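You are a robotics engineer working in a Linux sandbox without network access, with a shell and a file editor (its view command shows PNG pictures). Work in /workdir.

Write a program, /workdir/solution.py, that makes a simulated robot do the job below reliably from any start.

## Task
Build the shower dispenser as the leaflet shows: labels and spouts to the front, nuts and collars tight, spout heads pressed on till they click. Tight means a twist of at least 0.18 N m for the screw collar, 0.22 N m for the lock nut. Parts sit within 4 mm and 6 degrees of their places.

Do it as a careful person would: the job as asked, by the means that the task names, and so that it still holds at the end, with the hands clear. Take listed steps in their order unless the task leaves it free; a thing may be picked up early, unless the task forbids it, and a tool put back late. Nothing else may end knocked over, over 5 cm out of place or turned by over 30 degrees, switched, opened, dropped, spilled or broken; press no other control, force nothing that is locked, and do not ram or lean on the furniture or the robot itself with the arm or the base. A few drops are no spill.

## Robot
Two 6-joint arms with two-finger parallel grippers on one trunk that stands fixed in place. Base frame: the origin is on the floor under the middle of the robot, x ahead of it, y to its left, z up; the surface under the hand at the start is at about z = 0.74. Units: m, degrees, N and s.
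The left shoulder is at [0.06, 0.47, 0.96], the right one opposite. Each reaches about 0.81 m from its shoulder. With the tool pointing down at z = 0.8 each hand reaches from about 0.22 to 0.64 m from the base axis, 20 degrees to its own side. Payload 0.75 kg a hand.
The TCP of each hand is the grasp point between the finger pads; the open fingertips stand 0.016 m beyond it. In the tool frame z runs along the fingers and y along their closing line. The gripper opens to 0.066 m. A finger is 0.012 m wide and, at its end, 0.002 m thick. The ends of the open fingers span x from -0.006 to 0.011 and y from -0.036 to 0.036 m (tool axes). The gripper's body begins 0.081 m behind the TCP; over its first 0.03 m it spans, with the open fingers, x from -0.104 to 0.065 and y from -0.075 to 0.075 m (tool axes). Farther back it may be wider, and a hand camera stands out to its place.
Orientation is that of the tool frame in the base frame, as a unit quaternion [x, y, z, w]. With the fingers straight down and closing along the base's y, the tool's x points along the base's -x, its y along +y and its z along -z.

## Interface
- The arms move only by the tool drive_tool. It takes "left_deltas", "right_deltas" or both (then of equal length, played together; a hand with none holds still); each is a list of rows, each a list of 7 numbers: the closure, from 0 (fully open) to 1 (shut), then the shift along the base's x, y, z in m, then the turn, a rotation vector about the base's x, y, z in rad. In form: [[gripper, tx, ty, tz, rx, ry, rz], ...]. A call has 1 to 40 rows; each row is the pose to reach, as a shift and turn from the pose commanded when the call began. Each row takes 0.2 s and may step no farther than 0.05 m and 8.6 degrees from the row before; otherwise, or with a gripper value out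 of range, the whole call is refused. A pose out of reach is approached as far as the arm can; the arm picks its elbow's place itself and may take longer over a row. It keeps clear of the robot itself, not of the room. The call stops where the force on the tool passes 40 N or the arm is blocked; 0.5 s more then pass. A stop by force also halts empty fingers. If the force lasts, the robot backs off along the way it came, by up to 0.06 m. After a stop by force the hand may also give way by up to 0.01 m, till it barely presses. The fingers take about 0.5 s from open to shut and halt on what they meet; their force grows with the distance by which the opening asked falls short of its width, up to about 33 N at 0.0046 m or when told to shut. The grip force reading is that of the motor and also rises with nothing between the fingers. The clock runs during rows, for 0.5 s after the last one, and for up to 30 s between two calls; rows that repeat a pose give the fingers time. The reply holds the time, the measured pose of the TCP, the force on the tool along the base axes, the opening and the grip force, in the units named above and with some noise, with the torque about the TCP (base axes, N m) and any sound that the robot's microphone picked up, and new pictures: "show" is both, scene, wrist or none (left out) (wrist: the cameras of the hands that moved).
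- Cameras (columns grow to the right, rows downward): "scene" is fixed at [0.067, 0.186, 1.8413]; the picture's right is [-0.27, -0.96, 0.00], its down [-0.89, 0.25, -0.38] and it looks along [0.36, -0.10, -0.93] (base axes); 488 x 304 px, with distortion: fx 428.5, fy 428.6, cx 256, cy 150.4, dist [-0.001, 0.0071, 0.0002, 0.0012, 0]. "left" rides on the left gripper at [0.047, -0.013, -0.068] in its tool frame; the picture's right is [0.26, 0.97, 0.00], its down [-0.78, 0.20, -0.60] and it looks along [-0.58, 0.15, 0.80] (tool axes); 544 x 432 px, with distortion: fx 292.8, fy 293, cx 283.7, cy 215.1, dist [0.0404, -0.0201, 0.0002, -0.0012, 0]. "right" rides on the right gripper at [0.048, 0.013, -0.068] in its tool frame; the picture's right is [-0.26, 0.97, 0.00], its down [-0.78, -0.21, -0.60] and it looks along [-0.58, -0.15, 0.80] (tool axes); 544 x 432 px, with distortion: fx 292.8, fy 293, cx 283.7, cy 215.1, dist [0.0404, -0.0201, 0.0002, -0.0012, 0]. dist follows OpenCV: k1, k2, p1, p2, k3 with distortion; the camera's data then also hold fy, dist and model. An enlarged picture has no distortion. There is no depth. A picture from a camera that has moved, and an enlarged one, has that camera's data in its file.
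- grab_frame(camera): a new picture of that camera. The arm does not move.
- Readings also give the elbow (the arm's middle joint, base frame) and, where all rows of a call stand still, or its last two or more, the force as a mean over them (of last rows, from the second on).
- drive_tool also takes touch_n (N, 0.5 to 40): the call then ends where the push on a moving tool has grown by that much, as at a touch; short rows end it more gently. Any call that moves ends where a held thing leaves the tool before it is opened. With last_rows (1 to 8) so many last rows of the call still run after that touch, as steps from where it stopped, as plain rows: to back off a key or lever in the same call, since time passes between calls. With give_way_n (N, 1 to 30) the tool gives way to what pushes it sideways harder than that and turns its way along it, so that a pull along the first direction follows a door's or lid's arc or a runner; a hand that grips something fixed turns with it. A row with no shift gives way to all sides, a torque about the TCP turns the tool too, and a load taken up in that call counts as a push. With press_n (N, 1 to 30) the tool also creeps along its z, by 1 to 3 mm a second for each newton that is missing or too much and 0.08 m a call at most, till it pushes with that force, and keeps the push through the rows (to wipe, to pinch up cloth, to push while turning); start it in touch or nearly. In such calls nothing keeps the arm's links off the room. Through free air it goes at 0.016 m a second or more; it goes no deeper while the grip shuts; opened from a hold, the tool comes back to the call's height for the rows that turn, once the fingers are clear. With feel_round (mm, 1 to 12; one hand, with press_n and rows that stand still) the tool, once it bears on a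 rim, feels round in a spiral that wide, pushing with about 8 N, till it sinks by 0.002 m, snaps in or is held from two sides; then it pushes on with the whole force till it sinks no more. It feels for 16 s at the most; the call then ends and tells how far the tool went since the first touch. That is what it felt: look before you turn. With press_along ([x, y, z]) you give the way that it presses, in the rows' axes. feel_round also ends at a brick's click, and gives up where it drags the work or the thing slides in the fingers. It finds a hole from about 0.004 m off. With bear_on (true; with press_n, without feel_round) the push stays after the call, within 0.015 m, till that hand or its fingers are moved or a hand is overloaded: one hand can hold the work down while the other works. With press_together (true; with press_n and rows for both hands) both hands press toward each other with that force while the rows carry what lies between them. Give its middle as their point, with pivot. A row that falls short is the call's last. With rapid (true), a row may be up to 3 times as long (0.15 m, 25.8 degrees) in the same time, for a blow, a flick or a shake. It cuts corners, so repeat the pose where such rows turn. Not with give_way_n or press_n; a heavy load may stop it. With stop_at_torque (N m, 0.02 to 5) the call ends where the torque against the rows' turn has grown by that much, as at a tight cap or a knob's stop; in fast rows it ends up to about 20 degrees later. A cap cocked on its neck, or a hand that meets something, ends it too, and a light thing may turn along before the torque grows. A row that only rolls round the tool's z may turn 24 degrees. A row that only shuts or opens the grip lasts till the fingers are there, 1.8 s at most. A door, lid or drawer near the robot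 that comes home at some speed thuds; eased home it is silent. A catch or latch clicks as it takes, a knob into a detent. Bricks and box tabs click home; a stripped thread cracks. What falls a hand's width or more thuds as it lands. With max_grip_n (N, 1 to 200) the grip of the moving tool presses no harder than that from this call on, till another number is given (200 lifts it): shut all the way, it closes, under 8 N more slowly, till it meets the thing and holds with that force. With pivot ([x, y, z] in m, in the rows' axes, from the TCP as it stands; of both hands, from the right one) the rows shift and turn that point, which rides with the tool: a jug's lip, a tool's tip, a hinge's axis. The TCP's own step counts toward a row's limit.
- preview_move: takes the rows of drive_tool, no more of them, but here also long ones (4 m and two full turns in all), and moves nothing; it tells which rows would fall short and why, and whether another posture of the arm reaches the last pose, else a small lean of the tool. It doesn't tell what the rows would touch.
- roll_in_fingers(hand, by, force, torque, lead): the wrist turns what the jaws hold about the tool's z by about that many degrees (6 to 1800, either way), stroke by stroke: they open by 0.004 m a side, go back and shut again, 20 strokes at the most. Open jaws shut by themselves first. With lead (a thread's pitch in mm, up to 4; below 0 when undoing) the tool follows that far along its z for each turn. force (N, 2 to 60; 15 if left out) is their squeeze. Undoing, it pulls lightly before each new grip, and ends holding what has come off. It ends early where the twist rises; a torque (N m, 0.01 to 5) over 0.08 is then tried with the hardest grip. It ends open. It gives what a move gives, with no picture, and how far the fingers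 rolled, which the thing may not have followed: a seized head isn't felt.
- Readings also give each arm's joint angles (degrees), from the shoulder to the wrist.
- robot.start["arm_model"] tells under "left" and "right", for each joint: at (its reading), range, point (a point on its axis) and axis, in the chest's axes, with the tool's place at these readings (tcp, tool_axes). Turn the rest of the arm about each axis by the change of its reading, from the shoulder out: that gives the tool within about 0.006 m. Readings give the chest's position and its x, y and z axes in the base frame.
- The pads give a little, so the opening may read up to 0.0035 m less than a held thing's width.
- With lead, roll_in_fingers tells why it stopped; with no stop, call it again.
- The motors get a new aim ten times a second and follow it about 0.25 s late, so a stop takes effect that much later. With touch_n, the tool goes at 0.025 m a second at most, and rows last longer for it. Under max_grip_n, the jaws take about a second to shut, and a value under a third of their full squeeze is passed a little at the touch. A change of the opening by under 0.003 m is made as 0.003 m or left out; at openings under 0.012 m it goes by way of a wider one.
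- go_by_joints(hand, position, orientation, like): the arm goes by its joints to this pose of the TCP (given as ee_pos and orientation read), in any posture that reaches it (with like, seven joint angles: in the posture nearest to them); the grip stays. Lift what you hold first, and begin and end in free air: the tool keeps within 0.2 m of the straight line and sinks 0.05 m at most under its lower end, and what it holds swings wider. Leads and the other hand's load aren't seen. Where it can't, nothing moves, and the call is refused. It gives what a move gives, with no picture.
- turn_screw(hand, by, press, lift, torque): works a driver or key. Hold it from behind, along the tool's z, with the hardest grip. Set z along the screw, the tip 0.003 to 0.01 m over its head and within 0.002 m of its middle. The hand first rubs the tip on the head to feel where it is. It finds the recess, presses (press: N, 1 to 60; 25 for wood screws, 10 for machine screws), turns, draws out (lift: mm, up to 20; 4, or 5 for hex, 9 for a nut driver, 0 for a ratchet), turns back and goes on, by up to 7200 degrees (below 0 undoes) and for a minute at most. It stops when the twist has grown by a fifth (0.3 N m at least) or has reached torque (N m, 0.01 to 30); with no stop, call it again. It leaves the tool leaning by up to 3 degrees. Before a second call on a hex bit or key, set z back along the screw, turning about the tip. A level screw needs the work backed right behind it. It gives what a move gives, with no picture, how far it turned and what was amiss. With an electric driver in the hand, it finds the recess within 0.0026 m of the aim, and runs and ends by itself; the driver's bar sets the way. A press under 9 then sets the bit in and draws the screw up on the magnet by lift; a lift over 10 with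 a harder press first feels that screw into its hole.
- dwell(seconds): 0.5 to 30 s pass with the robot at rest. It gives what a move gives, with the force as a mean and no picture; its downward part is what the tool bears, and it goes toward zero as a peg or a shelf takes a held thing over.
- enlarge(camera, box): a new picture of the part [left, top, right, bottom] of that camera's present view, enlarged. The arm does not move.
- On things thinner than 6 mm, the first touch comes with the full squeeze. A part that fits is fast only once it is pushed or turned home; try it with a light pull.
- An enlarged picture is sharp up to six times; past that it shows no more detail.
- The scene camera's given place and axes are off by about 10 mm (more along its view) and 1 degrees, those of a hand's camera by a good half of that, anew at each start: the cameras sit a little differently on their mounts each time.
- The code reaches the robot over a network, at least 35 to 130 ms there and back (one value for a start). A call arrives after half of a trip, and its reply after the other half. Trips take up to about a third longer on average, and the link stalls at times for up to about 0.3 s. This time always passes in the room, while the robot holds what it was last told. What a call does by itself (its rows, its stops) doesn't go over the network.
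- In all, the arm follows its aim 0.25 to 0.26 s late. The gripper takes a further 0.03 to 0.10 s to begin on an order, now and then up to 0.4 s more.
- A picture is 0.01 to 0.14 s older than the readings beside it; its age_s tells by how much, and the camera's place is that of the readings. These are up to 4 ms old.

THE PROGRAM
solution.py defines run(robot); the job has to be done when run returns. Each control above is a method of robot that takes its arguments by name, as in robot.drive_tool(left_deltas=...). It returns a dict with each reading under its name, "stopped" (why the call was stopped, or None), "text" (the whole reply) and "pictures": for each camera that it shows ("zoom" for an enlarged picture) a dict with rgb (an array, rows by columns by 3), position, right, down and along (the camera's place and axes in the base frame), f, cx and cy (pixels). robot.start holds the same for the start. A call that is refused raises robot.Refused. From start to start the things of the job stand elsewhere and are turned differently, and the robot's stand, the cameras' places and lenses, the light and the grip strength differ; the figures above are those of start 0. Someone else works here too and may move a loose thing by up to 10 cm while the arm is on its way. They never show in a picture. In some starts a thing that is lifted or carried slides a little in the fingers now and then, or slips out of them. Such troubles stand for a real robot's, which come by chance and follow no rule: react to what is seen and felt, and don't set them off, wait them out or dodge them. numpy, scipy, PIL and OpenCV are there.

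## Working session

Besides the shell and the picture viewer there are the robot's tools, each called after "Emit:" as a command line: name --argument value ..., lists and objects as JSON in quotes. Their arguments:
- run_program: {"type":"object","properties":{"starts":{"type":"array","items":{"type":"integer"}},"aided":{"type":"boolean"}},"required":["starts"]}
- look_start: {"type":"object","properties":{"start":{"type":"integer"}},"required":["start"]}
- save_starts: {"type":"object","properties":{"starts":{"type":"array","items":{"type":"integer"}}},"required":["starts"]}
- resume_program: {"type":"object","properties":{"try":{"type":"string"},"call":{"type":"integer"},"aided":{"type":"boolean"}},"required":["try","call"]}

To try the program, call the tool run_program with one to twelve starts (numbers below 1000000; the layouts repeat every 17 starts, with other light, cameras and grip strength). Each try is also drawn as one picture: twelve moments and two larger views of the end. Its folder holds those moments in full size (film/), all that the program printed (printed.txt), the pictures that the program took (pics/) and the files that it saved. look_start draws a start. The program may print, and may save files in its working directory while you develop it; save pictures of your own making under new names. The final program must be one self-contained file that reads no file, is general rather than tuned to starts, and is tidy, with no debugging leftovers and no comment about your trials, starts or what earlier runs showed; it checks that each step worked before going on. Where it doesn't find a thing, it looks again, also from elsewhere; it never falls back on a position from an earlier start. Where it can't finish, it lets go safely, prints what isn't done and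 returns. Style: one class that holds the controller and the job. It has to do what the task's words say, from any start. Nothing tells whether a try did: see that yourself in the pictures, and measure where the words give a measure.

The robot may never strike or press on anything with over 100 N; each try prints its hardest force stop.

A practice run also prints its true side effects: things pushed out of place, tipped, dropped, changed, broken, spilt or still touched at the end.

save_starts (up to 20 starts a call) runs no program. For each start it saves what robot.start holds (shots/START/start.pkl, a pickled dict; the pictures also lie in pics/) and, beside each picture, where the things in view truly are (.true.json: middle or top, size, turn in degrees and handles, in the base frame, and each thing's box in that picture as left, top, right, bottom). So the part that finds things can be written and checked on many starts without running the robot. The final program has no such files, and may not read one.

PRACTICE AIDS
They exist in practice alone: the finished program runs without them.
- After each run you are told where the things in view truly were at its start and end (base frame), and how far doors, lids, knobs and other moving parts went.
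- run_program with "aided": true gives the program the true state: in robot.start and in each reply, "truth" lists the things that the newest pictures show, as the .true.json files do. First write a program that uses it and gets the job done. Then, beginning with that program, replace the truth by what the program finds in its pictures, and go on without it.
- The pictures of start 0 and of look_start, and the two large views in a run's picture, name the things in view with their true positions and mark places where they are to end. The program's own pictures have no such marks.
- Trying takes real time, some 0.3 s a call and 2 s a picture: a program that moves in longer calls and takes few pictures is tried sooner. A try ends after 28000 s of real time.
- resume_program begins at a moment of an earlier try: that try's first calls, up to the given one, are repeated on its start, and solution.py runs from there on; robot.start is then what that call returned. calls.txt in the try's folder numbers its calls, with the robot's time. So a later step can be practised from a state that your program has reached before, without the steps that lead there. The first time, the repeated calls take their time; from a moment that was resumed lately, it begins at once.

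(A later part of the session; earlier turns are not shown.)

Emit:
run_program --starts '[311,313,314,315,316,323,324,325,326,327,335,338]'

```text
start 311: the program ran to its end; ended at 2053 s after 925 calls; force stops 0; side effects: none; picture: runs/057_start311/film.png
truly, at the start (base frame, m): shampoo flask middle [0.735, 0.363, 0.805], turned -177.0 degrees; shampoo sign middle [0.45, 0.185, 0.761], turned -82.0 degrees; pump insert middle [0.642, -0.287, 0.824], turned -109.0 degrees; conditioner flask middle [0.668, 0.256, 0.805], turned -14.0 degrees; conditioner sign middle [0.429, 0.324, 0.761], turned -82.0 degrees; pump insert middle [0.623, -0.343, 0.824], turned -109.0 degrees; body wash flask middle [0.558, 0.185, 0.805], turned 39.0 degrees; body wash sign middle [0.439, 0.255, 0.761], turned -82.0 degrees; pump insert middle [0.603, -0.4, 0.824], turned -109.0 degrees; locking yoke middle [0.32, 0.003, 0.754], turned -94.0 degrees; drip pan middle [0.329, 0.292, 0.749], turned -95.0 degrees; drip grid middle [0.243, 0.226, 0.754], turned -89.0 degrees; screw collar middle [0.483, -0.215, 0.749], turned -91.0 degrees; spout head middle [0.41, -0.196, 0.751], turned 110.0 degrees; screw collar middle [0.502, -0.278, 0.749], turned -101.0 degrees; spout head middle [0.396, -0.265, 0.751], turned 134.0 degrees
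truly, at the end (base frame, m): shampoo flask middle [0.488, 0.052, 0.811], turned -90.0 degrees; shampoo sign middle [0.446, 0.052, 0.779], turned -90.0 degrees; conditioner flask middle [0.489, -0.02, 0.811], turned -90.0 degrees; conditioner sign middle [0.446, -0.021, 0.779], turned 90.0 degrees; pump insert middle [0.489, -0.02, 0.835], turned -119.0 degrees; body wash flask middle [0.488, -0.092, 0.811], turned -91.0 degrees; body wash sign middle [0.447, -0.093, 0.779], turned -90.0 degrees; pump insert middle [0.489, 0.052, 0.835], turned -149.0 degrees; locking yoke middle [0.489, -0.019, 0.854], turned -90.0 degrees; drip pan middle [0.409, -0.021, 0.755], turned 90.0 degrees; drip grid middle [0.408, -0.021, 0.764], turned 90.0 degrees; screw collar middle [0.488, -0.092, 0.873], turned -125.0 degrees; spout head middle [0.471, -0.092, 0.91], turned -90.0 degrees; screw collar middle [0.488, 0.052, 0.873], turned 84.0 degrees; spout head middle [0.472, -0.02, 0.91], turned -90.0 degrees; screw collar middle [0.489, -0.02, 0.873], turned -43.0 degrees
The dispenser is built.

start 313: the program ran to its end; ended at 2224 s after 995 calls; force stops 0; side effects: none; picture: runs/057_start313/film.png
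truly, at the start (base frame, m): shampoo flask middle [0.626, 0.482, 0.805], turned 87.0 degrees; shampoo sign middle [0.464, 0.248, 0.761], turned -78.0 degrees; pump insert middle [0.583, -0.313, 0.824], turned -104.0 degrees; conditioner flask middle [0.556, 0.174, 0.805], turned 160.0 degrees; conditioner sign middle [0.435, 0.385, 0.761], turned -78.0 degrees; pump insert middle [0.568, -0.371, 0.824], turned -104.0 degrees; body wash flask middle [0.616, 0.283, 0.805], turned 155.0 degrees; body wash sign middle [0.45, 0.316, 0.761], turned -78.0 degrees; pump insert middle [0.554, -0.429, 0.824], turned -104.0 degrees; locking yoke middle [0.292, -0.023, 0.754], turned -105.0 degrees; drip pan middle [0.353, 0.271, 0.749], turned -89.0 degrees; drip grid middle [0.284, 0.327, 0.754], turned -89.0 degrees; screw collar middle [0.539, -0.185, 0.749], turned -119.0 degrees; spout head middle [0.455, -0.209, 0.751], turned 73.0 degrees; screw collar middle [0.458, -0.314, 0.749], turned -127.0 degrees; spout head middle [0.364, -0.246, 0.751], turned 163.0 degrees
truly, at the end (base frame, m): shampoo flask middle [0.488, 0.052, 0.811], turned -91.0 degrees; shampoo sign middle [0.446, 0.052, 0.779], turned -89.0 degrees; pump insert middle [0.488, -0.019, 0.835], turned -144.0 degrees; conditioner flask middle [0.488, -0.019, 0.811], turned -90.0 degrees; conditioner sign middle [0.447, -0.02, 0.779], turned -90.0 degrees; pump insert middle [0.489, 0.052, 0.835], turned -141.0 degrees; body wash flask middle [0.488, -0.092, 0.811], turned -91.0 degrees; body wash sign middle [0.446, -0.092, 0.779], turned -90.0 degrees; locking yoke middle [0.488, -0.02, 0.854], turned -90.0 degrees; drip pan middle [0.409, -0.021, 0.755], turned 90.0 degrees; drip grid middle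 [0.408, -0.021, 0.764], turned 90.0 degrees; screw collar middle [0.488, 0.052, 0.873], turned -124.0 degrees; spout head middle [0.472, -0.093, 0.91], turned -90.0 degrees; screw collar middle [0.488, -0.019, 0.873], turned -110.0 degrees; spout head middle [0.473, 0.052, 0.91], turned -90.0 degrees; screw collar middle [0.488, -0.092, 0.873], turned 43.0 degrees
The dispenser is built.

start 314: the program ran to its end; ended at 2231 s after 999 calls; force stops 0; side effects: none; picture: runs/057_start314/film.png
truly, at the start (base frame, m): shampoo flask middle [0.53, 0.336, 0.805], turned -26.0 degrees; shampoo sign middle [0.43, 0.215, 0.761], turned -84.0 degrees; pump insert middle [0.508, -0.359, 0.824], turned -69.0 degrees; conditioner flask middle [0.242, 0.124, 0.805], turned 78.0 degrees; pump insert middle [0.529, -0.415, 0.824], turned -69.0 degrees; body wash flask middle [0.542, 0.243, 0.805], turned 74.0 degrees; pump insert middle [0.55, -0.471, 0.824], turned -69.0 degrees; locking yoke middle [0.274, -0.096, 0.754], turned -92.0 degrees; drip pan middle [0.309, 0.316, 0.749], turned -81.0 degrees; drip grid middle [0.229, 0.263, 0.754], turned -93.0 degrees; screw collar middle [0.381, -0.291, 0.749], turned -102.0 degrees; spout head middle [0.406, -0.228, 0.751], turned -113.0 degrees; screw collar middle [0.387, -0.371, 0.749], turned -65.0 degrees; spout head middle [0.284, -0.295, 0.751], turned -68.0 degrees; screw collar middle [0.423, -0.437, 0.749], turned 150.0 degrees; spout head middle [0.335, -0.468, 0.751], turned -73.0 degrees
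truly, at the end (base frame, m): shampoo flask middle [0.438, 0.002, 0.811], turned -91.0 degrees; shampoo sign middle [0.396, 0.002, 0.779], turned -90.0 degrees; conditioner flask middle [0.438, -0.07, 0.811], turned -91.0 degrees; conditioner sign middle [0.396, -0.071, 0.779], turned -90.0 degrees; body wash flask middle [0.438, -0.141, 0.811], turned -90.0 degrees; body wash sign middle [0.397, -0.142, 0.779], turned 90.0 degrees; locking yoke middle [0.437, -0.069, 0.854], turned -90.0 degrees; drip pan middle [0.357, -0.071, 0.755], turned 90.0 degrees; drip grid middle [0.359, -0.07, 0.764], turned -90.0 degrees; screw collar middle [0.438, -0.07, 0.873], turned 164.0 degrees; spout head middle [0.423, 0.002, 0.91], turned -90.0 degrees; screw collar middle [0.438, 0.002, 0.873], turned -65.0 degrees; spout head middle [0.421, -0.142, 0.91], turned -90.0 degrees; screw collar middle [0.438, -0.141, 0.873], turned 71.0 degrees; spout head middle [0.422, -0.07, 0.91], turned -90.0 degrees; lock nut middle [0.438, -0.202, 0.864], turned -81.0 degrees
Starting over: the drip grid is not where it was.
Starting over: the right arm was stopped on its way.
The dispenser is built.

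start 315: the program ran to its end; ended at 2262 s after 1072 calls; force stops 0; side effects: none; picture: runs/057_start315/film.png
truly, at the start (base frame, m): shampoo flask middle [0.61, 0.414, 0.805], turned -147.0 degrees; shampoo sign middle [0.495, 0.262, 0.761], turned -97.0 degrees; pump insert middle [0.596, -0.165, 0.824], turned -102.0 degrees; conditioner flask middle [0.763, 0.247, 0.805], turned -129.0 degrees; conditioner sign middle [0.511, 0.401, 0.761], turned -97.0 degrees; pump insert middle [0.584, -0.224, 0.824], turned -102.0 degrees; body wash flask middle [0.467, 0.529, 0.805], turned 147.0 degrees; body wash sign middle [0.503, 0.331, 0.761], turned -97.0 degrees; pump insert middle [0.571, -0.282, 0.824], turned -102.0 degrees; locking yoke middle [0.318, 0.067, 0.754], turned -94.0 degrees; drip pan middle [0.418, 0.296, 0.749], turned -82.0 degrees; drip grid middle [0.321, 0.386, 0.754], turned -101.0 degrees; screw collar middle [0.396, -0.106, 0.749], turned -74.0 degrees; spout head middle [0.4, -0.22, 0.751], turned -83.0 degrees; screw collar middle [0.482, -0.198, 0.749], turned -79.0 degrees; spout head middle [0.484, -0.261, 0.751], turned -110.0 degrees
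truly, at the end (base frame, m): shampoo flask middle [0.538, 0.102, 0.811], turned -92.0 degrees; shampoo sign middle [0.497, 0.101, 0.779], turned 90.0 degrees; pump insert middle [0.538, -0.042, 0.835], turned -63.0 degrees; conditioner flask middle [0.538, 0.029, 0.811], turned -89.0 degrees; conditioner sign middle [0.496, 0.03, 0.779], turned 90.0 degrees; pump insert middle [0.537, 0.029, 0.835], turned -21.0 degrees; body wash flask middle [0.538, -0.042, 0.811], turned -92.0 degrees; body wash sign middle [0.496, -0.043, 0.779], turned 90.0 degrees; pump insert middle [0.538, 0.102, 0.835], turned -128.0 degrees; locking yoke middle [0.539, 0.031, 0.854], turned -90.0 degrees; drip pan middle [0.458, 0.03, 0.755], turned 90.0 degrees; drip grid middle [0.459, 0.031, 0.764], turned 90.0 degrees; screw collar middle [0.538, 0.102, 0.873], turned -4.0 degrees; spout head middle [0.522, 0.102, 0.911], turned -90.0 degrees; screw collar middle [0.538, -0.042, 0.873], turned 19.0 degrees; spout head middle [0.522, -0.042, 0.91], turned -90.0 degrees
Starting over: the spout head is not where it was.
The dispenser is built.

start 316: the program ran to its end; ended at 2182 s after 971 calls; force stops 3, the hardest at 48 N; side effects: none; picture: runs/057_start316/film.png
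truly, at the start (base frame, m): shampoo flask middle [0.521, -0.016, 0.805], turned 163.0 degrees; shampoo sign middle [0.393, 0.17, 0.761], turned -87.0 degrees; pump insert middle [0.517, -0.273, 0.824], turned -102.0 degrees; conditioner flask middle [0.515, 0.215, 0.805], turned 151.0 degrees; conditioner sign middle [0.386, 0.31, 0.761], turned -87.0 degrees; pump insert middle [0.505, -0.332, 0.824], turned -102.0 degrees; body wash flask middle [0.696, 0.272, 0.805], turned -49.0 degrees; body wash sign middle [0.389, 0.24, 0.761], turned -87.0 degrees; pump insert middle [0.493, -0.391, 0.824], turned -102.0 degrees; locking yoke middle [0.24, -0.105, 0.754], turned -94.0 degrees; drip pan middle [0.298, 0.219, 0.749], turned -79.0 degrees; drip grid middle [0.2, 0.249, 0.754], turned -87.0 degrees; screw collar middle [0.416, -0.261, 0.749], turned -76.0 degrees; spout head middle [0.318, -0.3, 0.751], turned -101.0 degrees; screw collar middle [0.398, -0.362, 0.749], turned 53.0 degrees; spout head middle [0.312, -0.376, 0.751], turned -53.0 degrees
truly, at the end (base frame, m): shampoo flask middle [0.438, 0.002, 0.811], turned -92.0 degrees; shampoo sign middle [0.396, 0.002, 0.779], turned -90.0 degrees; conditioner flask middle [0.438, -0.07, 0.811], turned -91.0 degrees; conditioner sign middle [0.397, -0.071, 0.779], turned 90.0 degrees; body wash flask middle [0.439, -0.142, 0.811], turned -91.0 degrees; body wash sign middle [0.396, -0.142, 0.779], turned -90.0 degrees; locking yoke middle [0.439, -0.071, 0.854], turned 90.0 degrees; drip pan middle [0.359, -0.071, 0.755], turned 90.0 degrees; drip grid middle [0.358, -0.071, 0.764], turned 90.0 degrees; screw collar middle [0.439, -0.142, 0.873], turned -165.0 degrees; spout head middle [0.422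, -0.07, 0.91], turned -90.0 degrees; screw collar middle [0.438, -0.07, 0.873], turned -43.0 degrees; spout head middle [0.422, -0.142, 0.91], turned -90.0 degrees; screw collar middle [0.438, 0.002, 0.873], turned 175.0 degrees; spout head middle [0.421, 0.002, 0.91], turned -90.0 degrees; lock nut middle [0.438, 0.062, 0.864], turned 169.0 degrees
Starting over: the fingers do not get round the drip grid.
The dispenser is built.

start 323: the program ran to its end; ended at 439 s after 187 calls; force stops 0; side effects: none; picture: runs/057_start323/film.png
truly, at the start (base frame, m): shampoo flask middle [0.588, 0.272, 0.805], turned -104.0 degrees; shampoo sign middle [0.489, 0.234, 0.761], turned -92.0 degrees; pump insert middle [0.506, -0.152, 0.824], turned -86.0 degrees; conditioner flask middle [0.513, 0.137, 0.805], turned -35.0 degrees; conditioner sign middle [0.495, 0.374, 0.761], turned -92.0 degrees; pump insert middle [0.51, -0.212, 0.824], turned -86.0 degrees; body wash flask middle [0.433, 0.513, 0.805], turned -67.0 degrees; body wash sign middle [0.492, 0.304, 0.761], turned -92.0 degrees; pump insert middle [0.514, -0.271, 0.824], turned -86.0 degrees; locking yoke middle [0.251, 0.011, 0.754], turned -93.0 degrees; drip pan middle [0.34, 0.317, 0.749], turned -92.0 degrees; drip grid middle [0.226, 0.327, 0.754], turned -77.0 degrees; screw collar middle [0.391, -0.139, 0.749], turned -87.0 degrees; spout head middle [0.311, -0.209, 0.751], turned -127.0 degrees; screw collar middle [0.4, -0.295, 0.749], turned -59.0 degrees; spout head middle [0.278, -0.281, 0.751], turned -98.0 degrees
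truly, at the end (base frame, m): shampoo flask middle [0.588, 0.272, 0.805], turned -104.0 degrees; shampoo sign middle [0.489, 0.234, 0.761], turned -92.0 degrees; pump insert middle [0.506, -0.152, 0.824], turned -86.0 degrees; conditioner flask middle [0.513, 0.137, 0.805], turned -35.0 degrees; conditioner sign middle [0.495, 0.374, 0.761], turned -92.0 degrees; pump insert middle [0.51, -0.212, 0.824], turned -86.0 degrees; body wash flask middle [0.433, 0.513, 0.805], turned -67.0 degrees; body wash sign middle [0.492, 0.304, 0.761], turned -92.0 degrees; pump insert middle [0.514, -0.271, 0.824], turned -86.0 degrees; locking yoke middle [0.251, 0.011, 0.754], turned -93.0 degrees; drip pan middle [0.343, 0.03, 0.76], turned 86.0 degrees; drip grid middle [0.226, 0.327, 0.754], turned -77.0 degrees; screw collar middle [0.391, -0.139, 0.749], turned -87.0 degrees; spout head middle [0.311, -0.209, 0.751], turned -127.0 degrees; screw collar middle [0.4, -0.295, 0.749], turned -59.0 degrees; spout head middle [0.278, -0.281, 0.751], turned -98.0 degrees
Starting over: the drip pan was stopped or slipped on its way down.
Giving up: the drip pan was not found.
Not fitted: drip pan, drip grid, body wash sign, conditioner sign, shampoo sign, body wash flask, conditioner flask, shampoo flask, locking yoke, lock nut, lock nut, pump insert, pump insert, pump insert, screw collar, screw collar, screw collar, spout head, spout head, spout head.

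start 324: the program ran to its end; ended at 2196 s after 1049 calls; force stops 0; side effects: none; picture: runs/057_start324/film.png
truly, at the start (base frame, m): shampoo flask middle [0.362, 0.068, 0.805], turned 87.0 degrees; shampoo sign middle [0.443, 0.12, 0.761], turned -90.0 degrees; pump insert middle [0.561, -0.366, 0.824], turned -85.0 degrees; conditioner flask middle [0.548, 0.096, 0.805], turned -109.0 degrees; conditioner sign middle [0.443, 0.26, 0.761], turned -90.0 degrees; pump insert middle [0.567, -0.426, 0.824], turned -85.0 degrees; body wash flask middle [0.564, -0.112, 0.805], turned 71.0 degrees; body wash sign middle [0.443, 0.19, 0.761], turned -90.0 degrees; pump insert middle [0.572, -0.486, 0.824], turned -85.0 degrees; locking yoke middle [0.292, -0.118, 0.754], turned -88.0 degrees; drip pan middle [0.353, 0.324, 0.749], turned -99.0 degrees; drip grid middle [0.269, 0.229, 0.754], turned -98.0 degrees; screw collar middle [0.581, -0.264, 0.749], turned -66.0 degrees; spout head middle [0.333, -0.342, 0.751], turned -108.0 degrees; screw collar middle [0.437, -0.363, 0.749], turned 94.0 degrees; spout head middle [0.326, -0.427, 0.751], turned 61.0 degrees
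truly, at the end (base frame, m): shampoo flask middle [0.487, -0.049, 0.811], turned -91.0 degrees; conditioner flask middle [0.489, -0.12, 0.811], turned -90.0 degrees; conditioner sign middle [0.446, -0.121, 0.779], turned 90.0 degrees; body wash flask middle [0.488, -0.192, 0.811], turned -91.0 degrees; body wash sign middle [0.447, -0.191, 0.779], turned -90.0 degrees; drip pan middle [0.409, -0.119, 0.755], turned 90.0 degrees; drip grid middle [0.408, -0.122, 0.764], turned -90.0 degrees; pump gantry middle [0.565, -0.426, 0.803], turned -85.0 degrees
The dispenser is built.

start 325: the program ran to its end; ended at 2237 s after 1004 calls; force stops 0; side effects: none; picture: runs/057_start325/film.png
truly, at the start (base frame, m): shampoo flask middle [0.511, 0.132, 0.805], turned 69.0 degrees; shampoo sign middle [0.368, 0.259, 0.761], turned -86.0 degrees; pump insert middle [0.484, -0.16, 0.824], turned -96.0 degrees; conditioner flask middle [0.49, 0.211, 0.805], turned 0.0 degrees; conditioner sign middle [0.359, 0.399, 0.761], turned -86.0 degrees; pump insert middle [0.478, -0.22, 0.824], turned -96.0 degrees; body wash flask middle [0.509, 0.508, 0.805], turned 140.0 degrees; body wash sign middle [0.363, 0.329, 0.761], turned -86.0 degrees; pump insert middle [0.472, -0.279, 0.824], turned -96.0 degrees; locking yoke middle [0.261, 0.012, 0.754], turned -85.0 degrees; drip pan middle [0.271, 0.281, 0.749], turned -93.0 degrees; drip grid middle [0.207, 0.352, 0.754], turned -91.0 degrees; screw collar middle [0.379, -0.209, 0.749], turned -97.0 degrees; spout head middle [0.365, -0.158, 0.751], turned -90.0 degrees; screw collar middle [0.389, -0.278, 0.749], turned -6.0 degrees; spout head middle [0.289, -0.188, 0.751], turned -92.0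 degrees
truly, at the end (base frame, m): shampoo flask middle [0.438, 0.102, 0.811], turned -91.0 degrees; shampoo sign middle [0.397, 0.102, 0.779], turned -90.0 degrees; pump insert middle [0.438, 0.03, 0.835], turned -135.0 degrees; conditioner flask middle [0.438, 0.03, 0.811], turned -91.0 degrees; conditioner sign middle [0.396, 0.031, 0.779], turned 90.0 degrees; pump insert middle [0.438, -0.042, 0.835], turned -164.0 degrees; body wash flask middle [0.438, -0.042, 0.811], turned -92.0 degrees; body wash sign middle [0.395, -0.041, 0.779], turned 90.0 degrees; pump insert middle [0.438, 0.101, 0.835], turned -148.0 degrees; locking yoke middle [0.437, 0.031, 0.854], turned 90.0 degrees; drip pan middle [0.359, 0.03, 0.755], turned 90.0 degrees; drip grid middle [0.359, 0.031, 0.764], turned 90.0 degrees; screw collar middle [0.438, -0.042, 0.873], turned -33.0 degrees; spout head middle [0.422, -0.042, 0.91], turned -90.0 degrees; screw collar middle [0.438, 0.102, 0.873], turned 123.0 degrees; spout head middle [0.422, 0.03, 0.91], turned -90.0 degrees
Starting over: the spout head is not where it was.
The dispenser is built.

start 326: the program ran to its end; ended at 2346 s after 1223 calls; force stops 0; side effects: none; picture: runs/057_start326/film.png
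truly, at the start (base frame, m): shampoo flask middle [0.548, 0.217, 0.805], turned -81.0 degrees; shampoo sign middle [0.483, 0.18, 0.761], turned -86.0 degrees; pump insert middle [0.606, -0.324, 0.824], turned -86.0 degrees; conditioner flask middle [0.661, -0.129, 0.805], turned -84.0 degrees; conditioner sign middle [0.473, 0.319, 0.761], turned -86.0 degrees; pump insert middle [0.61, -0.384, 0.824], turned -86.0 degrees; body wash flask middle [0.637, 0.058, 0.805], turned 18.0 degrees; body wash sign middle [0.478, 0.25, 0.761], turned -86.0 degrees; pump insert middle [0.615, -0.444, 0.824], turned -86.0 degrees; locking yoke middle [0.331, -0.107, 0.754], turned -93.0 degrees; drip pan middle [0.407, 0.247, 0.749], turned -90.0 degrees; drip grid middle [0.333, 0.237, 0.754], turned -86.0 degrees; screw collar middle [0.597, -0.19, 0.749], turned -100.0 degrees; spout head middle [0.423, -0.308, 0.751], turned -94.0 degrees; screw collar middle [0.528, -0.319, 0.749], turned 123.0 degrees; spout head middle [0.474, -0.388, 0.751], turned -175.0 degrees
truly, at the end (base frame, m): shampoo flask middle [0.539, 0.003, 0.811], turned -90.0 degrees; shampoo sign middle [0.496, 0.001, 0.779], turned -89.0 degrees; conditioner flask middle [0.538, -0.07, 0.811], turned -92.0 degrees; conditioner sign middle [0.496, -0.069, 0.779], turned 90.0 degrees; body wash flask middle [0.538, -0.142, 0.811], turned -92.0 degrees; body wash sign middle [0.496, -0.141, 0.779], turned -89.0 degrees; locking yoke middle [0.539, -0.07, 0.854], turned 90.0 degrees; drip pan middle [0.459, -0.069, 0.755], turned 90.0 degrees; drip grid middle [0.459, -0.07, 0.764], turned 90.0 degrees; screw collar middle [0.539, 0.003, 0.873], turned 95.0 degrees; spout head middle [0.521,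 -0.142, 0.91], turned -90.0 degrees; screw collar middle [0.538, -0.07, 0.873], turned -123.0 degrees; spout head middle [0.522, -0.07, 0.91], turned -90.0 degrees; screw collar middle [0.538, -0.142, 0.873], turned 53.0 degrees; spout head middle [0.522, 0.002, 0.91], turned -90.0 degrees; lock nut middle [0.538, 0.062, 0.864], turned -105.0 degrees
The dispenser is built.

start 327: the program ran to its end; ended at 2166 s after 966 calls; force stops 0; side effects: none; picture: runs/057_start327/film.png
truly, at the start (base frame, m): shampoo flask middle [0.513, 0.26, 0.805], turned -91.0 degrees; shampoo sign middle [0.371, 0.35, 0.761], turned -92.0 degrees; pump insert middle [0.535, -0.146, 0.824], turned -90.0 degrees; conditioner flask middle [0.623, 0.495, 0.805], turned 82.0 degrees; conditioner sign middle [0.377, 0.49, 0.761], turned -92.0 degrees; pump insert middle [0.535, -0.206, 0.824], turned -90.0 degrees; body wash flask middle [0.477, 0.505, 0.805], turned 119.0 degrees; body wash sign middle [0.374, 0.42, 0.761], turned -92.0 degrees; pump insert middle [0.535, -0.266, 0.824], turned -90.0 degrees; locking yoke middle [0.236, 0.156, 0.754], turned -98.0 degrees; drip pan middle [0.313, 0.44, 0.749], turned -90.0 degrees; drip grid middle [0.245, 0.427, 0.754], turned -82.0 degrees; screw collar middle [0.455, -0.094, 0.749], turned -88.0 degrees; spout head middle [0.394, -0.039, 0.751], turned -92.0 degrees; screw collar middle [0.456, -0.187, 0.749], turned 6.0 degrees; spout head middle [0.222, -0.113, 0.751], turned -84.0 degrees
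truly, at the end (base frame, m): shampoo flask middle [0.438, 0.202, 0.811], turned -91.0 degrees; shampoo sign middle [0.397, 0.202, 0.779], turned -90.0 degrees; pump insert middle [0.438, 0.058, 0.835], turned -114.0 degrees; conditioner flask middle [0.438, 0.13, 0.811], turned -91.0 degrees; conditioner sign middle [0.397, 0.129, 0.779], turned -90.0 degrees; body wash flask middle [0.439, 0.058, 0.811], turned -90.0 degrees; body wash sign middle [0.395, 0.059, 0.779], turned -90.0 degrees; pump insert middle [0.438, 0.202, 0.835], turned 138.0 degrees; locking yoke middle [0.438, 0.13, 0.854], turned 90.0 degrees; drip pan middle [0.358, 0.129, 0.755], turned 90.0 degrees; drip grid middle [0.359, 0.128, 0.764], turned -90.0 degrees; screw collar middle [0.438, 0.13, 0.873], turned 10.0 degrees; spout head middle [0.422, 0.13, 0.911], turned -90.0 degrees; screw collar middle [0.439, 0.058, 0.873], turned 114.0 degrees; spout head middle [0.422, 0.201, 0.91], turned -89.0 degrees; screw collar middle [0.438, 0.202, 0.873], turned -104.0 degrees
Starting over: the left arm was stopped on its way.
Planning anew: the spout head is turned another way.
The dispenser is built.

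start 335: the program ran to its end; ended at 2588 s after 1340 calls; force stops 0; side effects: none; picture: runs/057_start335/film.png
truly, at the start (base frame, m): shampoo flask middle [0.55, 0.357, 0.805], turned 45.0 degrees; shampoo sign middle [0.473, 0.314, 0.761], turned -88.0 degrees; pump insert middle [0.623, -0.253, 0.824], turned -101.0 degrees; conditioner flask middle [0.544, 0.259, 0.805], turned -21.0 degrees; conditioner sign middle [0.469, 0.454, 0.761], turned -88.0 degrees; pump insert middle [0.611, -0.312, 0.824], turned -101.0 degrees; body wash flask middle [0.699, 0.455, 0.805], turned -117.0 degrees; body wash sign middle [0.471, 0.384, 0.761], turned -88.0 degrees; pump insert middle [0.6, -0.371, 0.824], turned -101.0 degrees; locking yoke middle [0.384, 0.053, 0.754], turned -90.0 degrees; drip pan middle [0.412, 0.361, 0.749], turned -89.0 degrees; drip grid middle [0.333, 0.389, 0.754], turned -88.0 degrees; screw collar middle [0.572, -0.177, 0.749], turned -63.0 degrees; spout head middle [0.366, -0.212, 0.751], turned -89.0 degrees; screw collar middle [0.514, -0.268, 0.749], turned -58.0 degrees; spout head middle [0.433, -0.26, 0.751], turned -87.0 degrees
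truly, at the end (base frame, m): shampoo flask middle [0.537, 0.102, 0.811], turned -90.0 degrees; shampoo sign middle [0.497, 0.102, 0.779], turned 90.0 degrees; pump insert middle [0.537, 0.102, 0.835], turned 4.0 degrees; conditioner flask middle [0.538, 0.03, 0.811], turned -88.0 degrees; conditioner sign middle [0.497, 0.029, 0.779], turned 90.0 degrees; pump insert middle [0.538, 0.029, 0.835], turned -29.0 degrees; body wash flask middle [0.539, -0.041, 0.811], turned -90.0 degrees; body wash sign middle [0.495, -0.041, 0.779], turned -90.0 degrees; pump insert middle [0.538, -0.042, 0.835], turned -8.0 degrees; locking yoke middle [0.539, 0.029, 0.854], turned -90.0 degrees; drip pan middle [0.458, 0.031, 0.755], turned -90.0 degrees; drip grid middle [0.457, 0.031, 0.764], turned 90.0 degrees; screw collar middle [0.539, -0.041, 0.873], turned -32.0 degrees; spout head middle [0.522, -0.042, 0.91], turned -89.0 degrees; screw collar middle [0.537, 0.102, 0.873], turned 158.0 degrees; spout head middle [0.521, 0.102, 0.911], turned -90.0 degrees
Starting over: the pump insert does not go into its place.
The dispenser is built.

start 338: the program ran to its end; ended at 2404 s after 1116 calls; force stops 0; side effects: none; picture: runs/057_start338/film.png
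truly, at the start (base frame, m): shampoo flask middle [0.558, 0.26, 0.805], turned -148.0 degrees; shampoo sign middle [0.481, 0.265, 0.761], turned -79.0 degrees; pump insert middle [0.532, -0.218, 0.824], turned -85.0 degrees; conditioner flask middle [0.672, 0.346, 0.805], turned -173.0 degrees; conditioner sign middle [0.454, 0.403, 0.761], turned -79.0 degrees; pump insert middle [0.537, -0.278, 0.824], turned -85.0 degrees; body wash flask middle [0.574, 0.385, 0.805], turned 146.0 degrees; body wash sign middle [0.468, 0.334, 0.761], turned -79.0 degrees; pump insert middle [0.541, -0.338, 0.824], turned -85.0 degrees; locking yoke middle [0.274, 0.031, 0.754], turned -85.0 degrees; drip pan middle [0.381, 0.386, 0.749], turned -97.0 degrees; drip grid middle [0.28, 0.371, 0.754], turned -86.0 degrees; screw collar middle [0.432, -0.146, 0.749], turned -136.0 degrees; spout head middle [0.297, -0.166, 0.751], turned -90.0 degrees; screw collar middle [0.436, -0.217, 0.749], turned -60.0 degrees; spout head middle [0.335, -0.288, 0.751], turned -71.0 degrees
truly, at the end (base frame, m): shampoo flask middle [0.488, 0.102, 0.811], turned -88.0 degrees; shampoo sign middle [0.446, 0.101, 0.779], turned -90.0 degrees; pump insert middle [0.488, 0.03, 0.835], turned -124.0 degrees; conditioner flask middle [0.489, 0.03, 0.811], turned -90.0 degrees; conditioner sign middle [0.446, 0.031, 0.779], turned -90.0 degrees; pump insert middle [0.488, -0.042, 0.835], turned -135.0 degrees; body wash flask middle [0.489, -0.043, 0.811], turned -90.0 degrees; body wash sign middle [0.445, -0.041, 0.779], turned -90.0 degrees; pump insert middle [0.488, 0.102, 0.835], turned -21.0 degrees; locking yoke middle [0.489, 0.029, 0.854], turned -90.0 degrees; drip pan middle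 [0.408, 0.03, 0.755], turned 90.0 degrees; drip grid middle [0.408, 0.03, 0.764], turned 90.0 degrees; screw collar middle [0.489, 0.03, 0.873], turned -82.0 degrees; spout head middle [0.472, 0.03, 0.91], turned -91.0 degrees; screw collar middle [0.488, 0.102, 0.873], turned -163.0 degrees; spout head middle [0.472, -0.042, 0.911], turned -89.0 degrees
Starting over: the drip grid is not where it was.
The dispenser is built.
```

```bash
cd /workdir && cp final.py final_057.py && cp -r src src_057 && ls runs/057_start323 runs/057_start323/film && tail -n 80 runs/057_start323/calls.txt | cut -c1-220
```

```text
runs/057_start323:
calls.txt
film
film.png
pics
printed.txt
solution.py

runs/057_start323/film:
00_0s.png
01_21s.png
02_46s.png
03_70s.png
04_95s.png
05_118s.png
06_149s.png
07_187s.png
08_267s.png
09_315s.png
10_394s.png
11_439s.png
108 188.6 s grab_frame
109 188.7 s grab_frame
110 190.4 s drive_tool
111 190.5 s grab_frame
112 190.6 s grab_frame
113 223.1 s drive_tool
114 227.0 s drive_tool
115 227.1 s grab_frame
116 228.4 s drive_tool
117 235.1 s drive_tool
118 235.2 s grab_frame
119 236.7 s drive_tool
120 236.8 s grab_frame
121 238.4 s drive_tool
122 239.7 s drive_tool
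123 240.9 s drive_tool
124 241.1 s grab_frame
125 250.0 s drive_tool
126 252.7 s drive_tool
127 252.8 s grab_frame
128 254.6 s drive_tool
129 255.6 s drive_tool
130 256.6 s drive_tool
131 258.2 s drive_tool
132 259.5 s drive_tool
133 261.1 s drive_tool
134 262.5 s drive_tool
135 267.4 s drive_tool
136 272.3 s drive_tool
137 272.5 s grab_frame
138 277.6 s drive_tool
139 282.1 s drive_tool
140 282.2 s grab_frame
141 287.4 s drive_tool
142 292.1 s drive_tool
143 292.2 s grab_frame
144 297.7 s drive_tool
145 301.1 s drive_tool
146 301.3 s grab_frame
147 305.4 s drive_tool
148 310.2 s drive_tool
149 310.4 s grab_frame
150 315.2 s drive_tool
151 315.3 s grab_frame
152 322.3 s drive_tool
153 322.4 s grab_frame
154 328.1 s drive_tool
155 333.2 s drive_tool
156 333.3 s grab_frame
157 339.1 s drive_tool
158 342.8 s drive_tool
159 343.0 s grab_frame
160 348.7 s drive_tool
161 350.9 s drive_tool
162 351.1 s grab_frame
163 355.5 s drive_tool
164 360.6 s drive_tool
165 360.7 s grab_frame
166 369.4 s drive_tool
167 369.6 s grab_frame
168 374.7 s drive_tool
169 379.4 s drive_tool
170 379.5 s grab_frame
171 387.3 s drive_tool
172 387.4 s grab_frame
173 394.1 s drive_tool
174 394.3 s grab_frame
175 401.0 s drive_tool
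176 401.1 s grab_frame
177 407.2 s drive_tool
178 410.7 s drive_tool
179 410.8 s grab_frame
180 416.3 s drive_tool
181 416.4 s grab_frame
182 423.5 s drive_tool
183 423.7 s grab_frame
184 431.9 s drive_tool
185 435.4 s drive_tool
186 435.6 s grab_frame
187 439.0 s drive_tool
```

View /workdir/runs/057_start323/film.png

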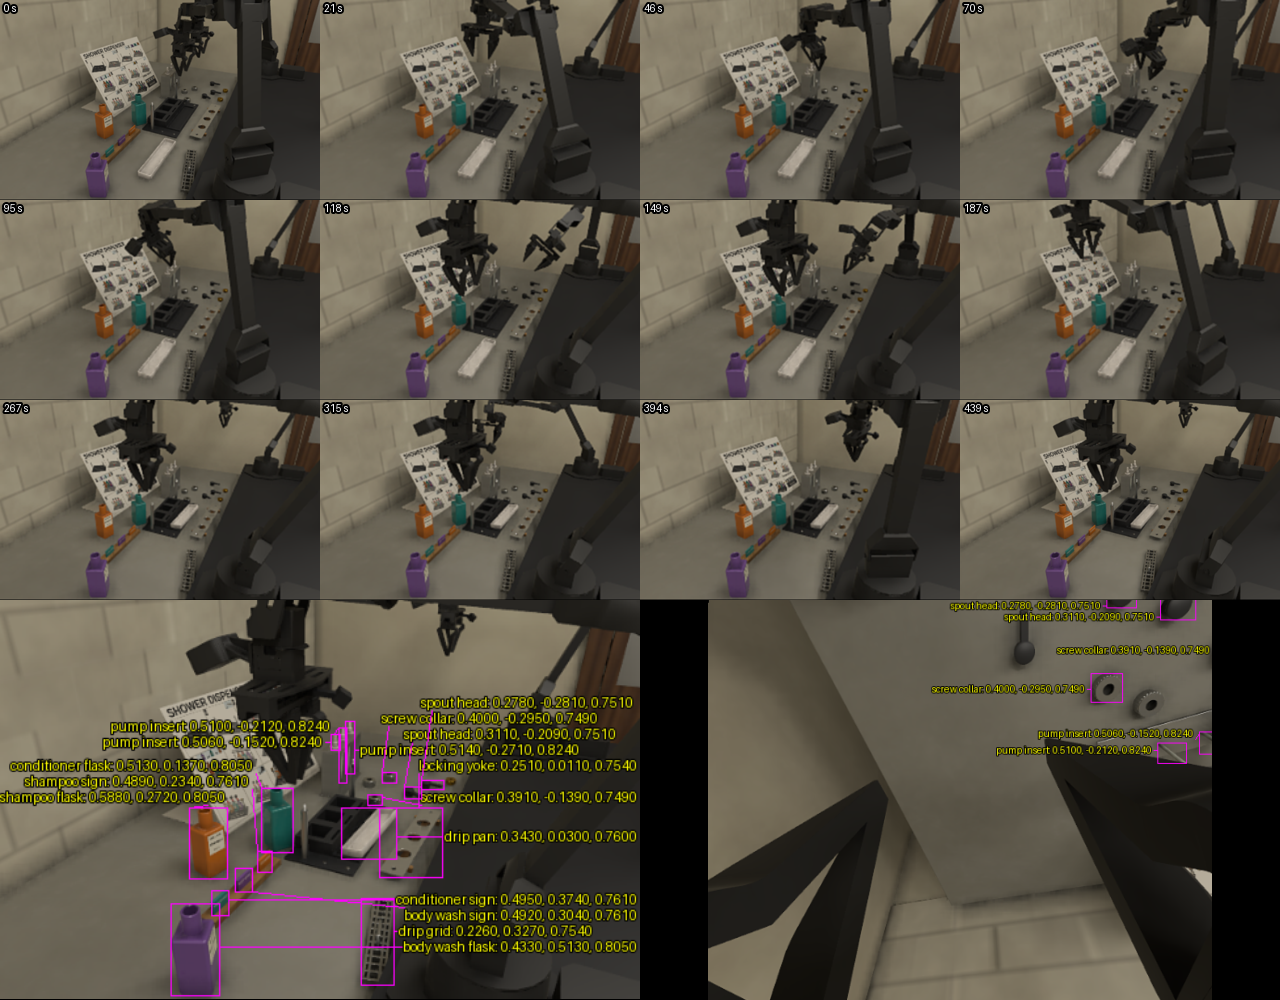

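```bash
cd /workdir && cat ld.py | head -40; ls runs/057_start323/pics | sed -n 60,140p | tr '\n' ' '; cat runs/057_start323/printed.txt
```

```text
import pickle,glob,numpy as np,cv2
from PIL import Image, ImageDraw
def load(run,name):
    L=pickle.load(open(glob.glob(f'/workdir/runs/{run:03d}_*/{name}.pkl')[0],'rb'))
    P=[]
    for tag,r in L:
        if tag=='start':
            for c in ('left','right'): P.append((tag,c,r['pictures'][c],r))
        else:
            for c,p in (r.get('pictures') or {}).items():
                P.append((tag,tag.split(':')[1] if c=='zoom' else c,p,r))
    return L,P
def gam(im,g=0.6):
    return (255*(im/255.)**g).astype(np.uint8)
def sheet(ims,out,cols=3,scale=1.0,labels=None):
    ims=[Image.fromarray(i) for i in ims]
    ims=[i.resize((int(i.width*scale),int(i.height*scale)),Image.BICUBIC) for i in ims]
    w=max(i.width for i in ims);h=max(i.height for i in ims)
    M=Image.new('RGB',(w*cols,h*((len(ims)+cols-1)//cols)))
    for k,i in enumerate(ims):
        M.paste(i,((k%cols)*w,(k//cols)*h))
        if labels is not None: ImageDraw.Draw(M).text(((k%cols)*w+3,(k//cols)*h+3),str(labels[k]),fill=(255,255,0))
    M.save(out)
def undist(p):
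    if 'dist' not in p: return p['rgb']
    K=np.array([[p['f'],0,p['cx']],[0,p['fy'],p['cy']],[0,0,1]])
    m=cv2.initUndistortRectifyMap(K,np.array(p['dist'],float),None,K,p['rgb'].shape[1::-1],cv2.CV_32FC1)
    return cv2.remap(p['rgb'],*m,cv2.INTER_CUBIC,borderMode=cv2.BORDER_REPLICATE)
069_right.png 071_right.json 071_right.png 074_right.json 074_right.png 076_right.json 076_right.png 078_right.json 078_right.png 081_right.json 081_right.png 084_right.json 084_right.png 086_right.json 086_right.png 089_right.json 089_right.png 091_right.json 091_right.png 094_right.json 094_right.png 096_right.json 096_right.png 099_right.json 099_right.png 101_right.json 101_right.png 103_right.json 103_right.png 106_right.json 106_right.png 108_right.json 108_right.png 110_right.json 110_right.png 112_right.json 112_right.png 116_left.json 116_left.png 117_right.json 117_right.png 119_left.json 119_left.png 120_right.json 120_right.png 122_left.json 122_left.png 123_right.json 123_right.png 125_left.json 125_left.png 126_right.json 126_right.png 129_left.json 129_left.png 130_right.json 130_right.png 132_left.json 132_left.png 133_right.json 133_right.png 135_left.json 135_left.png 136_right.json 136_right.png 140_left.json 140_left.png 144_left.json 144_left.png 146_left.json 146_left.png 150_left.json 150_left.png 154_left.json 154_left.png 165_right.json 165_right.png 169_left.json 169_left.png 172_right.json 172_right.png Starting over: the drip pan was stopped or slipped on its way down.
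Giving up: the drip pan was not found.
Not fitted: drip pan, drip grid, body wash sign, conditioner sign, shampoo sign, body wash flask, conditioner flask, shampoo flask, locking yoke, lock nut, lock nut, pump insert, pump insert, pump insert, screw collar, screw collar, screw collar, spout head, spout head, spout head.
```

```bash
cd /workdir && cat src/m_job.py
```

```text
    # ------------------------------------------------------------ the job

    def seat(self, x, y, z, depth, rise=0.0, short=0.0):
        """A place on the base, given in millimetres."""
        return berth(self.base @ frame(np.array([x, y, z]) * MM), depth * MM, rise * MM, short * MM)

    def leaflet_steps(self):
        """The leaflet's steps in their order; each lists sorts of part with their seats."""
        return [[(PAN, self.seat(-80.1, 0, 6, 6, short=1.6))],
                [(GRID, self.seat(-80.1, 0, 10, 14))],
                [(sort, self.seat(-42, y, 22, 14)) for sort, y in zip(SIGNS, POCKETS)][::-1],
                [(sort, self.seat(0, y, 6, 30)) for sort, y in zip(FLASKS, POCKETS)][::-1],
                [(YOKE, self.seat(0, 0, 112.3, 25))],
                [(NUT, self.seat(0, y, 116.3, 9.5, 4.5)) for y in POSTS],
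                [(PUMP, self.seat(0, y, 18.4, 119)) for y in POCKETS],
                [(COLLAR, self.seat(0, y, 124, 46.3, 6.2)) for y in POCKETS],
                [(HEAD, self.seat(0, y, 160.3, 10.5, 4.7)) for y in POCKETS]]

    def sits(self, part, seat):
        """Whether a part was last seen well within the tolerances of its seat."""
        miss = gap(seat.pose, part.pose)
        return (norm(miss[:3]) < 3.5 * MM and miss[2] < seat.short and norm(miss[3:5]) < 4 * DEG
                and (part.sort.period < 90 or abs(wrap(miss[5], part.sort.period * DEG)) < 4 * DEG))

    def tenants(self, seat):
        """The parts that stand in a seat without being done."""
        return [one for one in self.things if one.sort and not one.home and norm((one.pose - seat.pose)[:3, 3]) < 0.015]

    def clearing_leg(self):
        """A leg that brings out a small part which the dispenser would wall in as it grows."""
        ghost, legs = thing("the dispenser to be", ASSEMBLY, self.base), []

        def room(place):
            return distances(ASSEMBLY, apply(inverse(self.base), place.pose[None, :3, 3]))[0]

        for part in self.parts(NUT, COLLAR, HEAD):
            if room(part) < 0.15 and not self.parts(YOKE)[0].home:
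                self.unknown = [ghost]
                walled_in = all(option[0] > 5 for option in self.grasp_options(part, part, WIDE_SLACK).values())
                self.unknown = []
                if walled_in:
                    rests = [rest for rest in self.table_rests(part) if room(rest) > 0.15]
                    rests.sort(key=lambda rest: norm((rest.pose - part.pose)[:2, 3]))
                    legs += [self.plan_leg(part, rest, [rest]) for rest in rests[:12:2]]
        return cheapest(legs)

    def next_leg(self, step, last):
        """The next leg for the first open seat of a step that a grasp is found for; the last part moved comes first."""
        leg = self.clearing_leg()
        for sort, seat in step:
            if leg.cost < np.inf or seat.filled:
                continue
            rests = [rest for _, rest in step if not rest.filled]
            rests += [slot for slot in self.slots if slot.depth == sort.depth]
            rests = [rest for rest in rests if not (rest is seat or self.tenants(rest))] if sort.depth else None
            if sort is YOKE:
                rests = [self.seat(0, y, 137, 0) for y in (-36, 36)]
            parts = [part for part in self.tenants(seat) or self.things if part.sort is sort and not part.home]
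            for chosen in ([part for part in parts if part is last], parts):
                if leg.cost == np.inf:
                    leg = cheapest([self.plan_leg(part, seat, rests) for part in chosen])
        return leg

    def try_leg(self, leg, step):
        """Carry a part and check how it sits; where that does not work out, free the hand and find the part again."""
        part, origin = leg.part, berth(leg.part.pose, leg.part.depth)
        seated = leg.final and any(seat is leg.place for _, seat in step)
        try:
            if not self.approach(leg):
                print("Planning anew: the %s is turned another way." % part.name)
                return
            self.carry(leg)
            if seated and part.name.endswith("flask"):
                part.faces = np.clip(part.faces, -0.2, 0.1)
                self.read_label(part, [])
            elif seated and part.sort is PAN:
                self.see_on_base(part, [leg.place.pose @ perch for perch in PAN_PERCHES])
            elif part.name.endswith("sign") and part.share < 0.57:
                self.read_sign(part)
            part.home = leg.place.filled = seated and self.sits(part, leg.place)
        except RuntimeError as trouble:
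            print("Starting over: %s." % trouble)
            self.free_hand(leg.hand, leg.way, [origin, leg.place])
            self.find_again(part, [origin, leg.place])
            if any(norm((part.pose - place.pose)[:2, 3]) < 0.015 for place in (origin, leg.place)):
                part.failures.append(leg.key)

    def do_step(self, step):
        """Fill a step's seats."""
        leg, sorts = cheapest([]), [sort for sort, _ in step]
        for _ in range(8 + 6 * len(step)):
            leg = self.next_leg(step, leg.part)
            if leg.part:
                self.try_leg(leg, step)
            else:
                print("Looking again: no grasp is found.")
                for part in [one for one in self.things if any(one.sort is sort for sort in sorts) and not one.home]:
                    self.find_again(part, [berth(part.pose, part.depth)])
            if all(seat.filled for _, seat in step):
                return
        raise RuntimeError("the tries at this step are used up")

    def free_hand(self, hand, way, places):
        """Draw the load out of any of these places and set it down: in the first one, on the table, or where it is."""
        part, stops = self.loads[hand].part if self.loads[hand] else None, 0
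        for rest in places[:1] + self.table_rests(part)[:30] if self.holds(hand) else []:
            try:
                for place in places + [rest]:
                    miss = (part.pose - place.pose)[:3, 3]
                    if norm(miss[:2]) < 0.02 and miss[2] < place.depth + HOVER / 2:
                        self.glide(hand, shifted(self.tool(hand), (place.depth + HOVER - miss[2]) * UP), 8 * MM)
                self.travel(hand, self.tool_for(hand, rest.pose, rest.depth + HOVER))
                self.insert(hand, rest.pose, rest.depth, rest.short, 45 * DEG)
                return self.let_go(hand, way)
            except RuntimeError:
                stops += bool(self.reply["stopped"])
                if stops > 1 or not self.holds(hand):
                    break
        if self.holds(hand):
            with contextlib.suppress(RuntimeError):
                self.lower(hand, shifted(part.pose, (TABLE - part.pose[2, 3]) * UP))
        self.let_go(hand, way)

    def find_again(self, part, places):
        """Look for a part about where it last was: in one of these places or on the table."""
        last = part.pose[:3, 3]
        places = [berth(frame(place.pose[:3, 3], turn_z(yaw_of(part.pose))), place.depth, place.rise)
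                  for place in places if norm(place.pose[:2, 3] - last[:2]) < 0.03 and not is_lying(place.pose)]
        self.things = [one for one in self.things if one is not part]
        self.unknown = [thing("anything near", NEAR_LOAD, flat(*last[:2]))]
        spot = places[0].pose[:3, 3] if places else np.r_[last[:2], TABLE]
        shifts = np.array([(-0.05, 0, 0), (0, 0.04, 0)])
        views = [self.peer(spot + shift, side=unit(UP + 6 * shift)) for shift in shifts]
        self.find(part, views, level_grid(last[:2], (0.16, 0.16), CELL), part.sort.stances, places)
        self.things.append(part)
        self.unknown = []
        if part.name.endswith("flask"):
            part.faces = np.zeros(4)
            self.read_label(part, views)
        elif part.name.endswith("sign"):
            with contextlib.suppress(RuntimeError):
                self.read_sign(part)

    def build(self):
        self.take_stock(self.get_ready())
        self.steps = self.leaflet_steps()
        for step in self.steps:
            self.do_step(step)

    def clear_hands(self):
        """Set down what the hands still hold and draw them away."""
        for hand in HANDS:
            try:
                if self.loads[hand]:
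                    self.free_hand(hand, self.loads[hand].way, [])
                self.park(hand)
            except RuntimeError as trouble:
                print("The %s hand is not parked: %s." % (hand, trouble))

    def run(self):
        try:
            self.build()
        except Exception as trouble:
            print("Giving up: %s." % trouble)
        self.clear_hands()
        left = [sort.name for step in self.steps for sort, seat in step if not seat.filled]
        if left or not self.steps:
            print("Not fitted: %s." % (", ".join(left) or "any of the parts"))
        else:
            print("The dispenser is built.")


def run(robot):
    DispenserJob(robot).run()
```

```bash
cd /workdir && cat src/l_stock.py
```

```text
    # ------------------------------------------------------------ taking stock

    def survey(self):
        """Pictures of the table's two ends from above; they also tell each camera's colour cast."""
        views = []
        for x, y, lean in ((0.25, 0.5, -12), (0.39, 0.55, 0), (0.52, 0.52, 0), (0.59, 0.4, 18), (0.48, 0.26, 0),
                           (0.36, 0.28, 0), (0.25, 0.26, -15)):
            poses = {hand: frame((x, SIDE[hand] * y, 1.08), tool_axes(0, lean * DEG)) for hand in HANDS}
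            self.swing({hand: self.joints_for(hand, pose) for hand, pose in poses.items()})
            views += [self.look(hand) for hand in HANDS]
        grid = level_grid(self.base[:2, 3] - (0.03, 0), (0.22, 0.6), 0.01)
        for hand in HANDS:
            maps = [from_above(view, grid, TABLE) for view in views if view.hand == hand]
            self.whites[hand] = np.median(np.concatenate([picture[seen] for picture, seen in maps]), 0)
        return views

    def candidates(self, part, views, grid, stances, places):
        """The likeliest poses of a part, on the table or in one of some places, each fitted to its best pictures."""
        others = [one for one in self.things if one is not part]

        def fit_from(score, pose, place):
            part.pose = pose
            spread = [2 * MM, 2 * MM + 0.05 * part.shape.high[1], 0.7 * MM + place.rise / 2, 0.01 * DEG, 0.01 * DEG,
                      yaw_spread(part, 1.3 * MM)]
            fit = self.fit_thing(best_views(views, others, part, 4), part, spread, place.pose)
            fit.worth, fit.depth = score * fit.share * (fit.share > 0.36), place.depth
            return fit

        fits = [fit_from(0.25, shifted(place.pose, place.rise / 2 * UP), place) for place in places]
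        for stance in stances:
            yaws = range(0, 360, 24) if part.sort is NUT and is_lying(stance) else [0]
            for score, pose in likely_poses(views, others, grid, part.sort, stance, 3):
                spots = [berth(pose @ inverse(stance) @ frame(axes=turn_z(yaw * DEG)),
                               part.sort.depth * (stance is stances[0])) for yaw in yaws]
                turned = [fit_from(score, spot.pose @ stance, spot) for spot in spots]
                fits.append(max(turned, key=lambda fit: fit.share))
        return sorted(fits, key=lambda fit: -fit.worth * fit.share)

    def find(self, part, views, grid, stances, places=()):
        """Find a part, at first on a piece of the table; in doubt, look at likely places and at those least seen."""
        for attempt in range(18):
            grid = grid if attempt < 7 else WHOLE_TABLE
            fits = self.candidates(part, views, grid, stances, places)
            if fits[0].worth > max(0.06, 0.13 - 0.01 * attempt):
                part.pose, part.depth = fits[0].pose, fits[0].depth
                return
            if attempt % 2:
                cover = cv2.blur(fuse_level(views, [], grid, TABLE + 0.02)[2], (25, 25))
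                cover = cover + self.random.uniform(0, 0.02, cover.shape) + (grid[..., 0] < 0.2)
                spot = np.r_[grid.reshape(-1, 2)[cover.argmin()], TABLE]
            else:
                spot = apply(fits[attempt // 2 % len(fits)].pose, part.shape.high * UP)
            try:
                views.append(self.peer(spot, choice=1 if attempt else 60))
            except RuntimeError as trouble:
                print("Looking on: %s." % trouble)
        raise RuntimeError("the %s was not found" % part.name)

    def read_label(self, flask, views):
        """Take the face of a flask that most likely bears the label as its front; look at it till that is sure."""
        for _ in range(4):
            side = unit(0.7 * UP - flask.pose[:3, 0])
            views = views or [self.peer(apply(flask.pose, 0.06 * UP), side=side)]
            flask.faces = flask.faces + sum(label_signs(view, self.things, flask) for view in views)
            face, views = flask.faces.argmax(), []
            flask.pose, flask.faces = flask.pose @ frame(axes=turn_z(face * np.pi / 2)), np.roll(flask.faces, -face)
            if flask.faces[0] - flask.faces[1:].max() > 0.2:
                return

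    def read_sign(self, sign):
        """Look a sign in the face; the end of a fallen one that bears the pale lettering is taken as its top."""
        side = np.sign(sign.pose[:3, 0] @ (-0.2, 0, 1))
        view = self.peer(apply(sign.pose, 20 * MM * UP), side=unit(side * sign.pose[:3, 0] + 0.7 * UP))
        self.see_resting(view, sign, tilts=() if is_lying(sign.pose) else SIGN_TILTS)
        top, foot = (apply(sign.pose, np.array([(2.5 * side, y, z) for y in range(-16, 17) for z in heights]) * MM)
                     for heights in ((24, 27), (7, 10)))
        clear = ~np.any([hidden_among(self.things, band, view.camera[:3, 3]) for band in (top, foot)], 0)
        paler = (colours(view, pixels_of(view, foot)) - colours(view, pixels_of(view, top))).mean(1)
        if is_lying(sign.pose) and paler[clear].sum() > 0:
            sign.pose = sign.pose @ frame(34 * MM * UP, turn_y(np.pi))

    def take_stock(self, views):
        """Find the leaflet, every part and the racks that some of them stand in."""
        views = [self.locate_view(view) for view in views + self.survey()]
        behind = level_grid(self.base[:2, 3] + (0.2, 0), (0.16, 0.4), CELL)
        for sort in [LEAFLET] + FLASKS + [PUMP] * 3 + [YOKE, PAN, GRID] + SIGNS + [HEAD] * 3 + [NUT] * 2 + [COLLAR] * 3:
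            part = thing(sort.name, sort.shape, None, sort)
            mates = [one for one in self.things if one.depth == sort.depth > 0]
            grid = level_grid(mates[0].pose[:2, 3], (0.15, 0.15), CELL) if mates else WHOLE_TABLE
            self.find(part, views, behind if sort is LEAFLET else grid, sort.stances[:1])
            self.things.append(part)
        for shape, sorts in ((SIGN_RACK, SIGNS), (PUMP_RACK, [PUMP]), (YOKE_RESTS, [YOKE])):
            parts = self.parts(*sorts)
            places = np.array([part.pose[:2, 3] for part in parts])
            along = np.linalg.svd(places - places.mean(0))[2][0] if len(parts) > 1 else parts[0].pose[:2, 1]
            self.things.append(thing("rack", shape, flat(*places.mean(0), np.arctan2(-along[0], along[1]))))
        self.unknown = []
        self.slots = [berth(part.pose, part.depth) for part in self.things if part.depth]
        for flask in self.parts(*FLASKS):
            self.read_label(flask, views)

    def parts(self, *sorts):
        return [one for sort in sorts for one in self.things if one.sort is sort]
```

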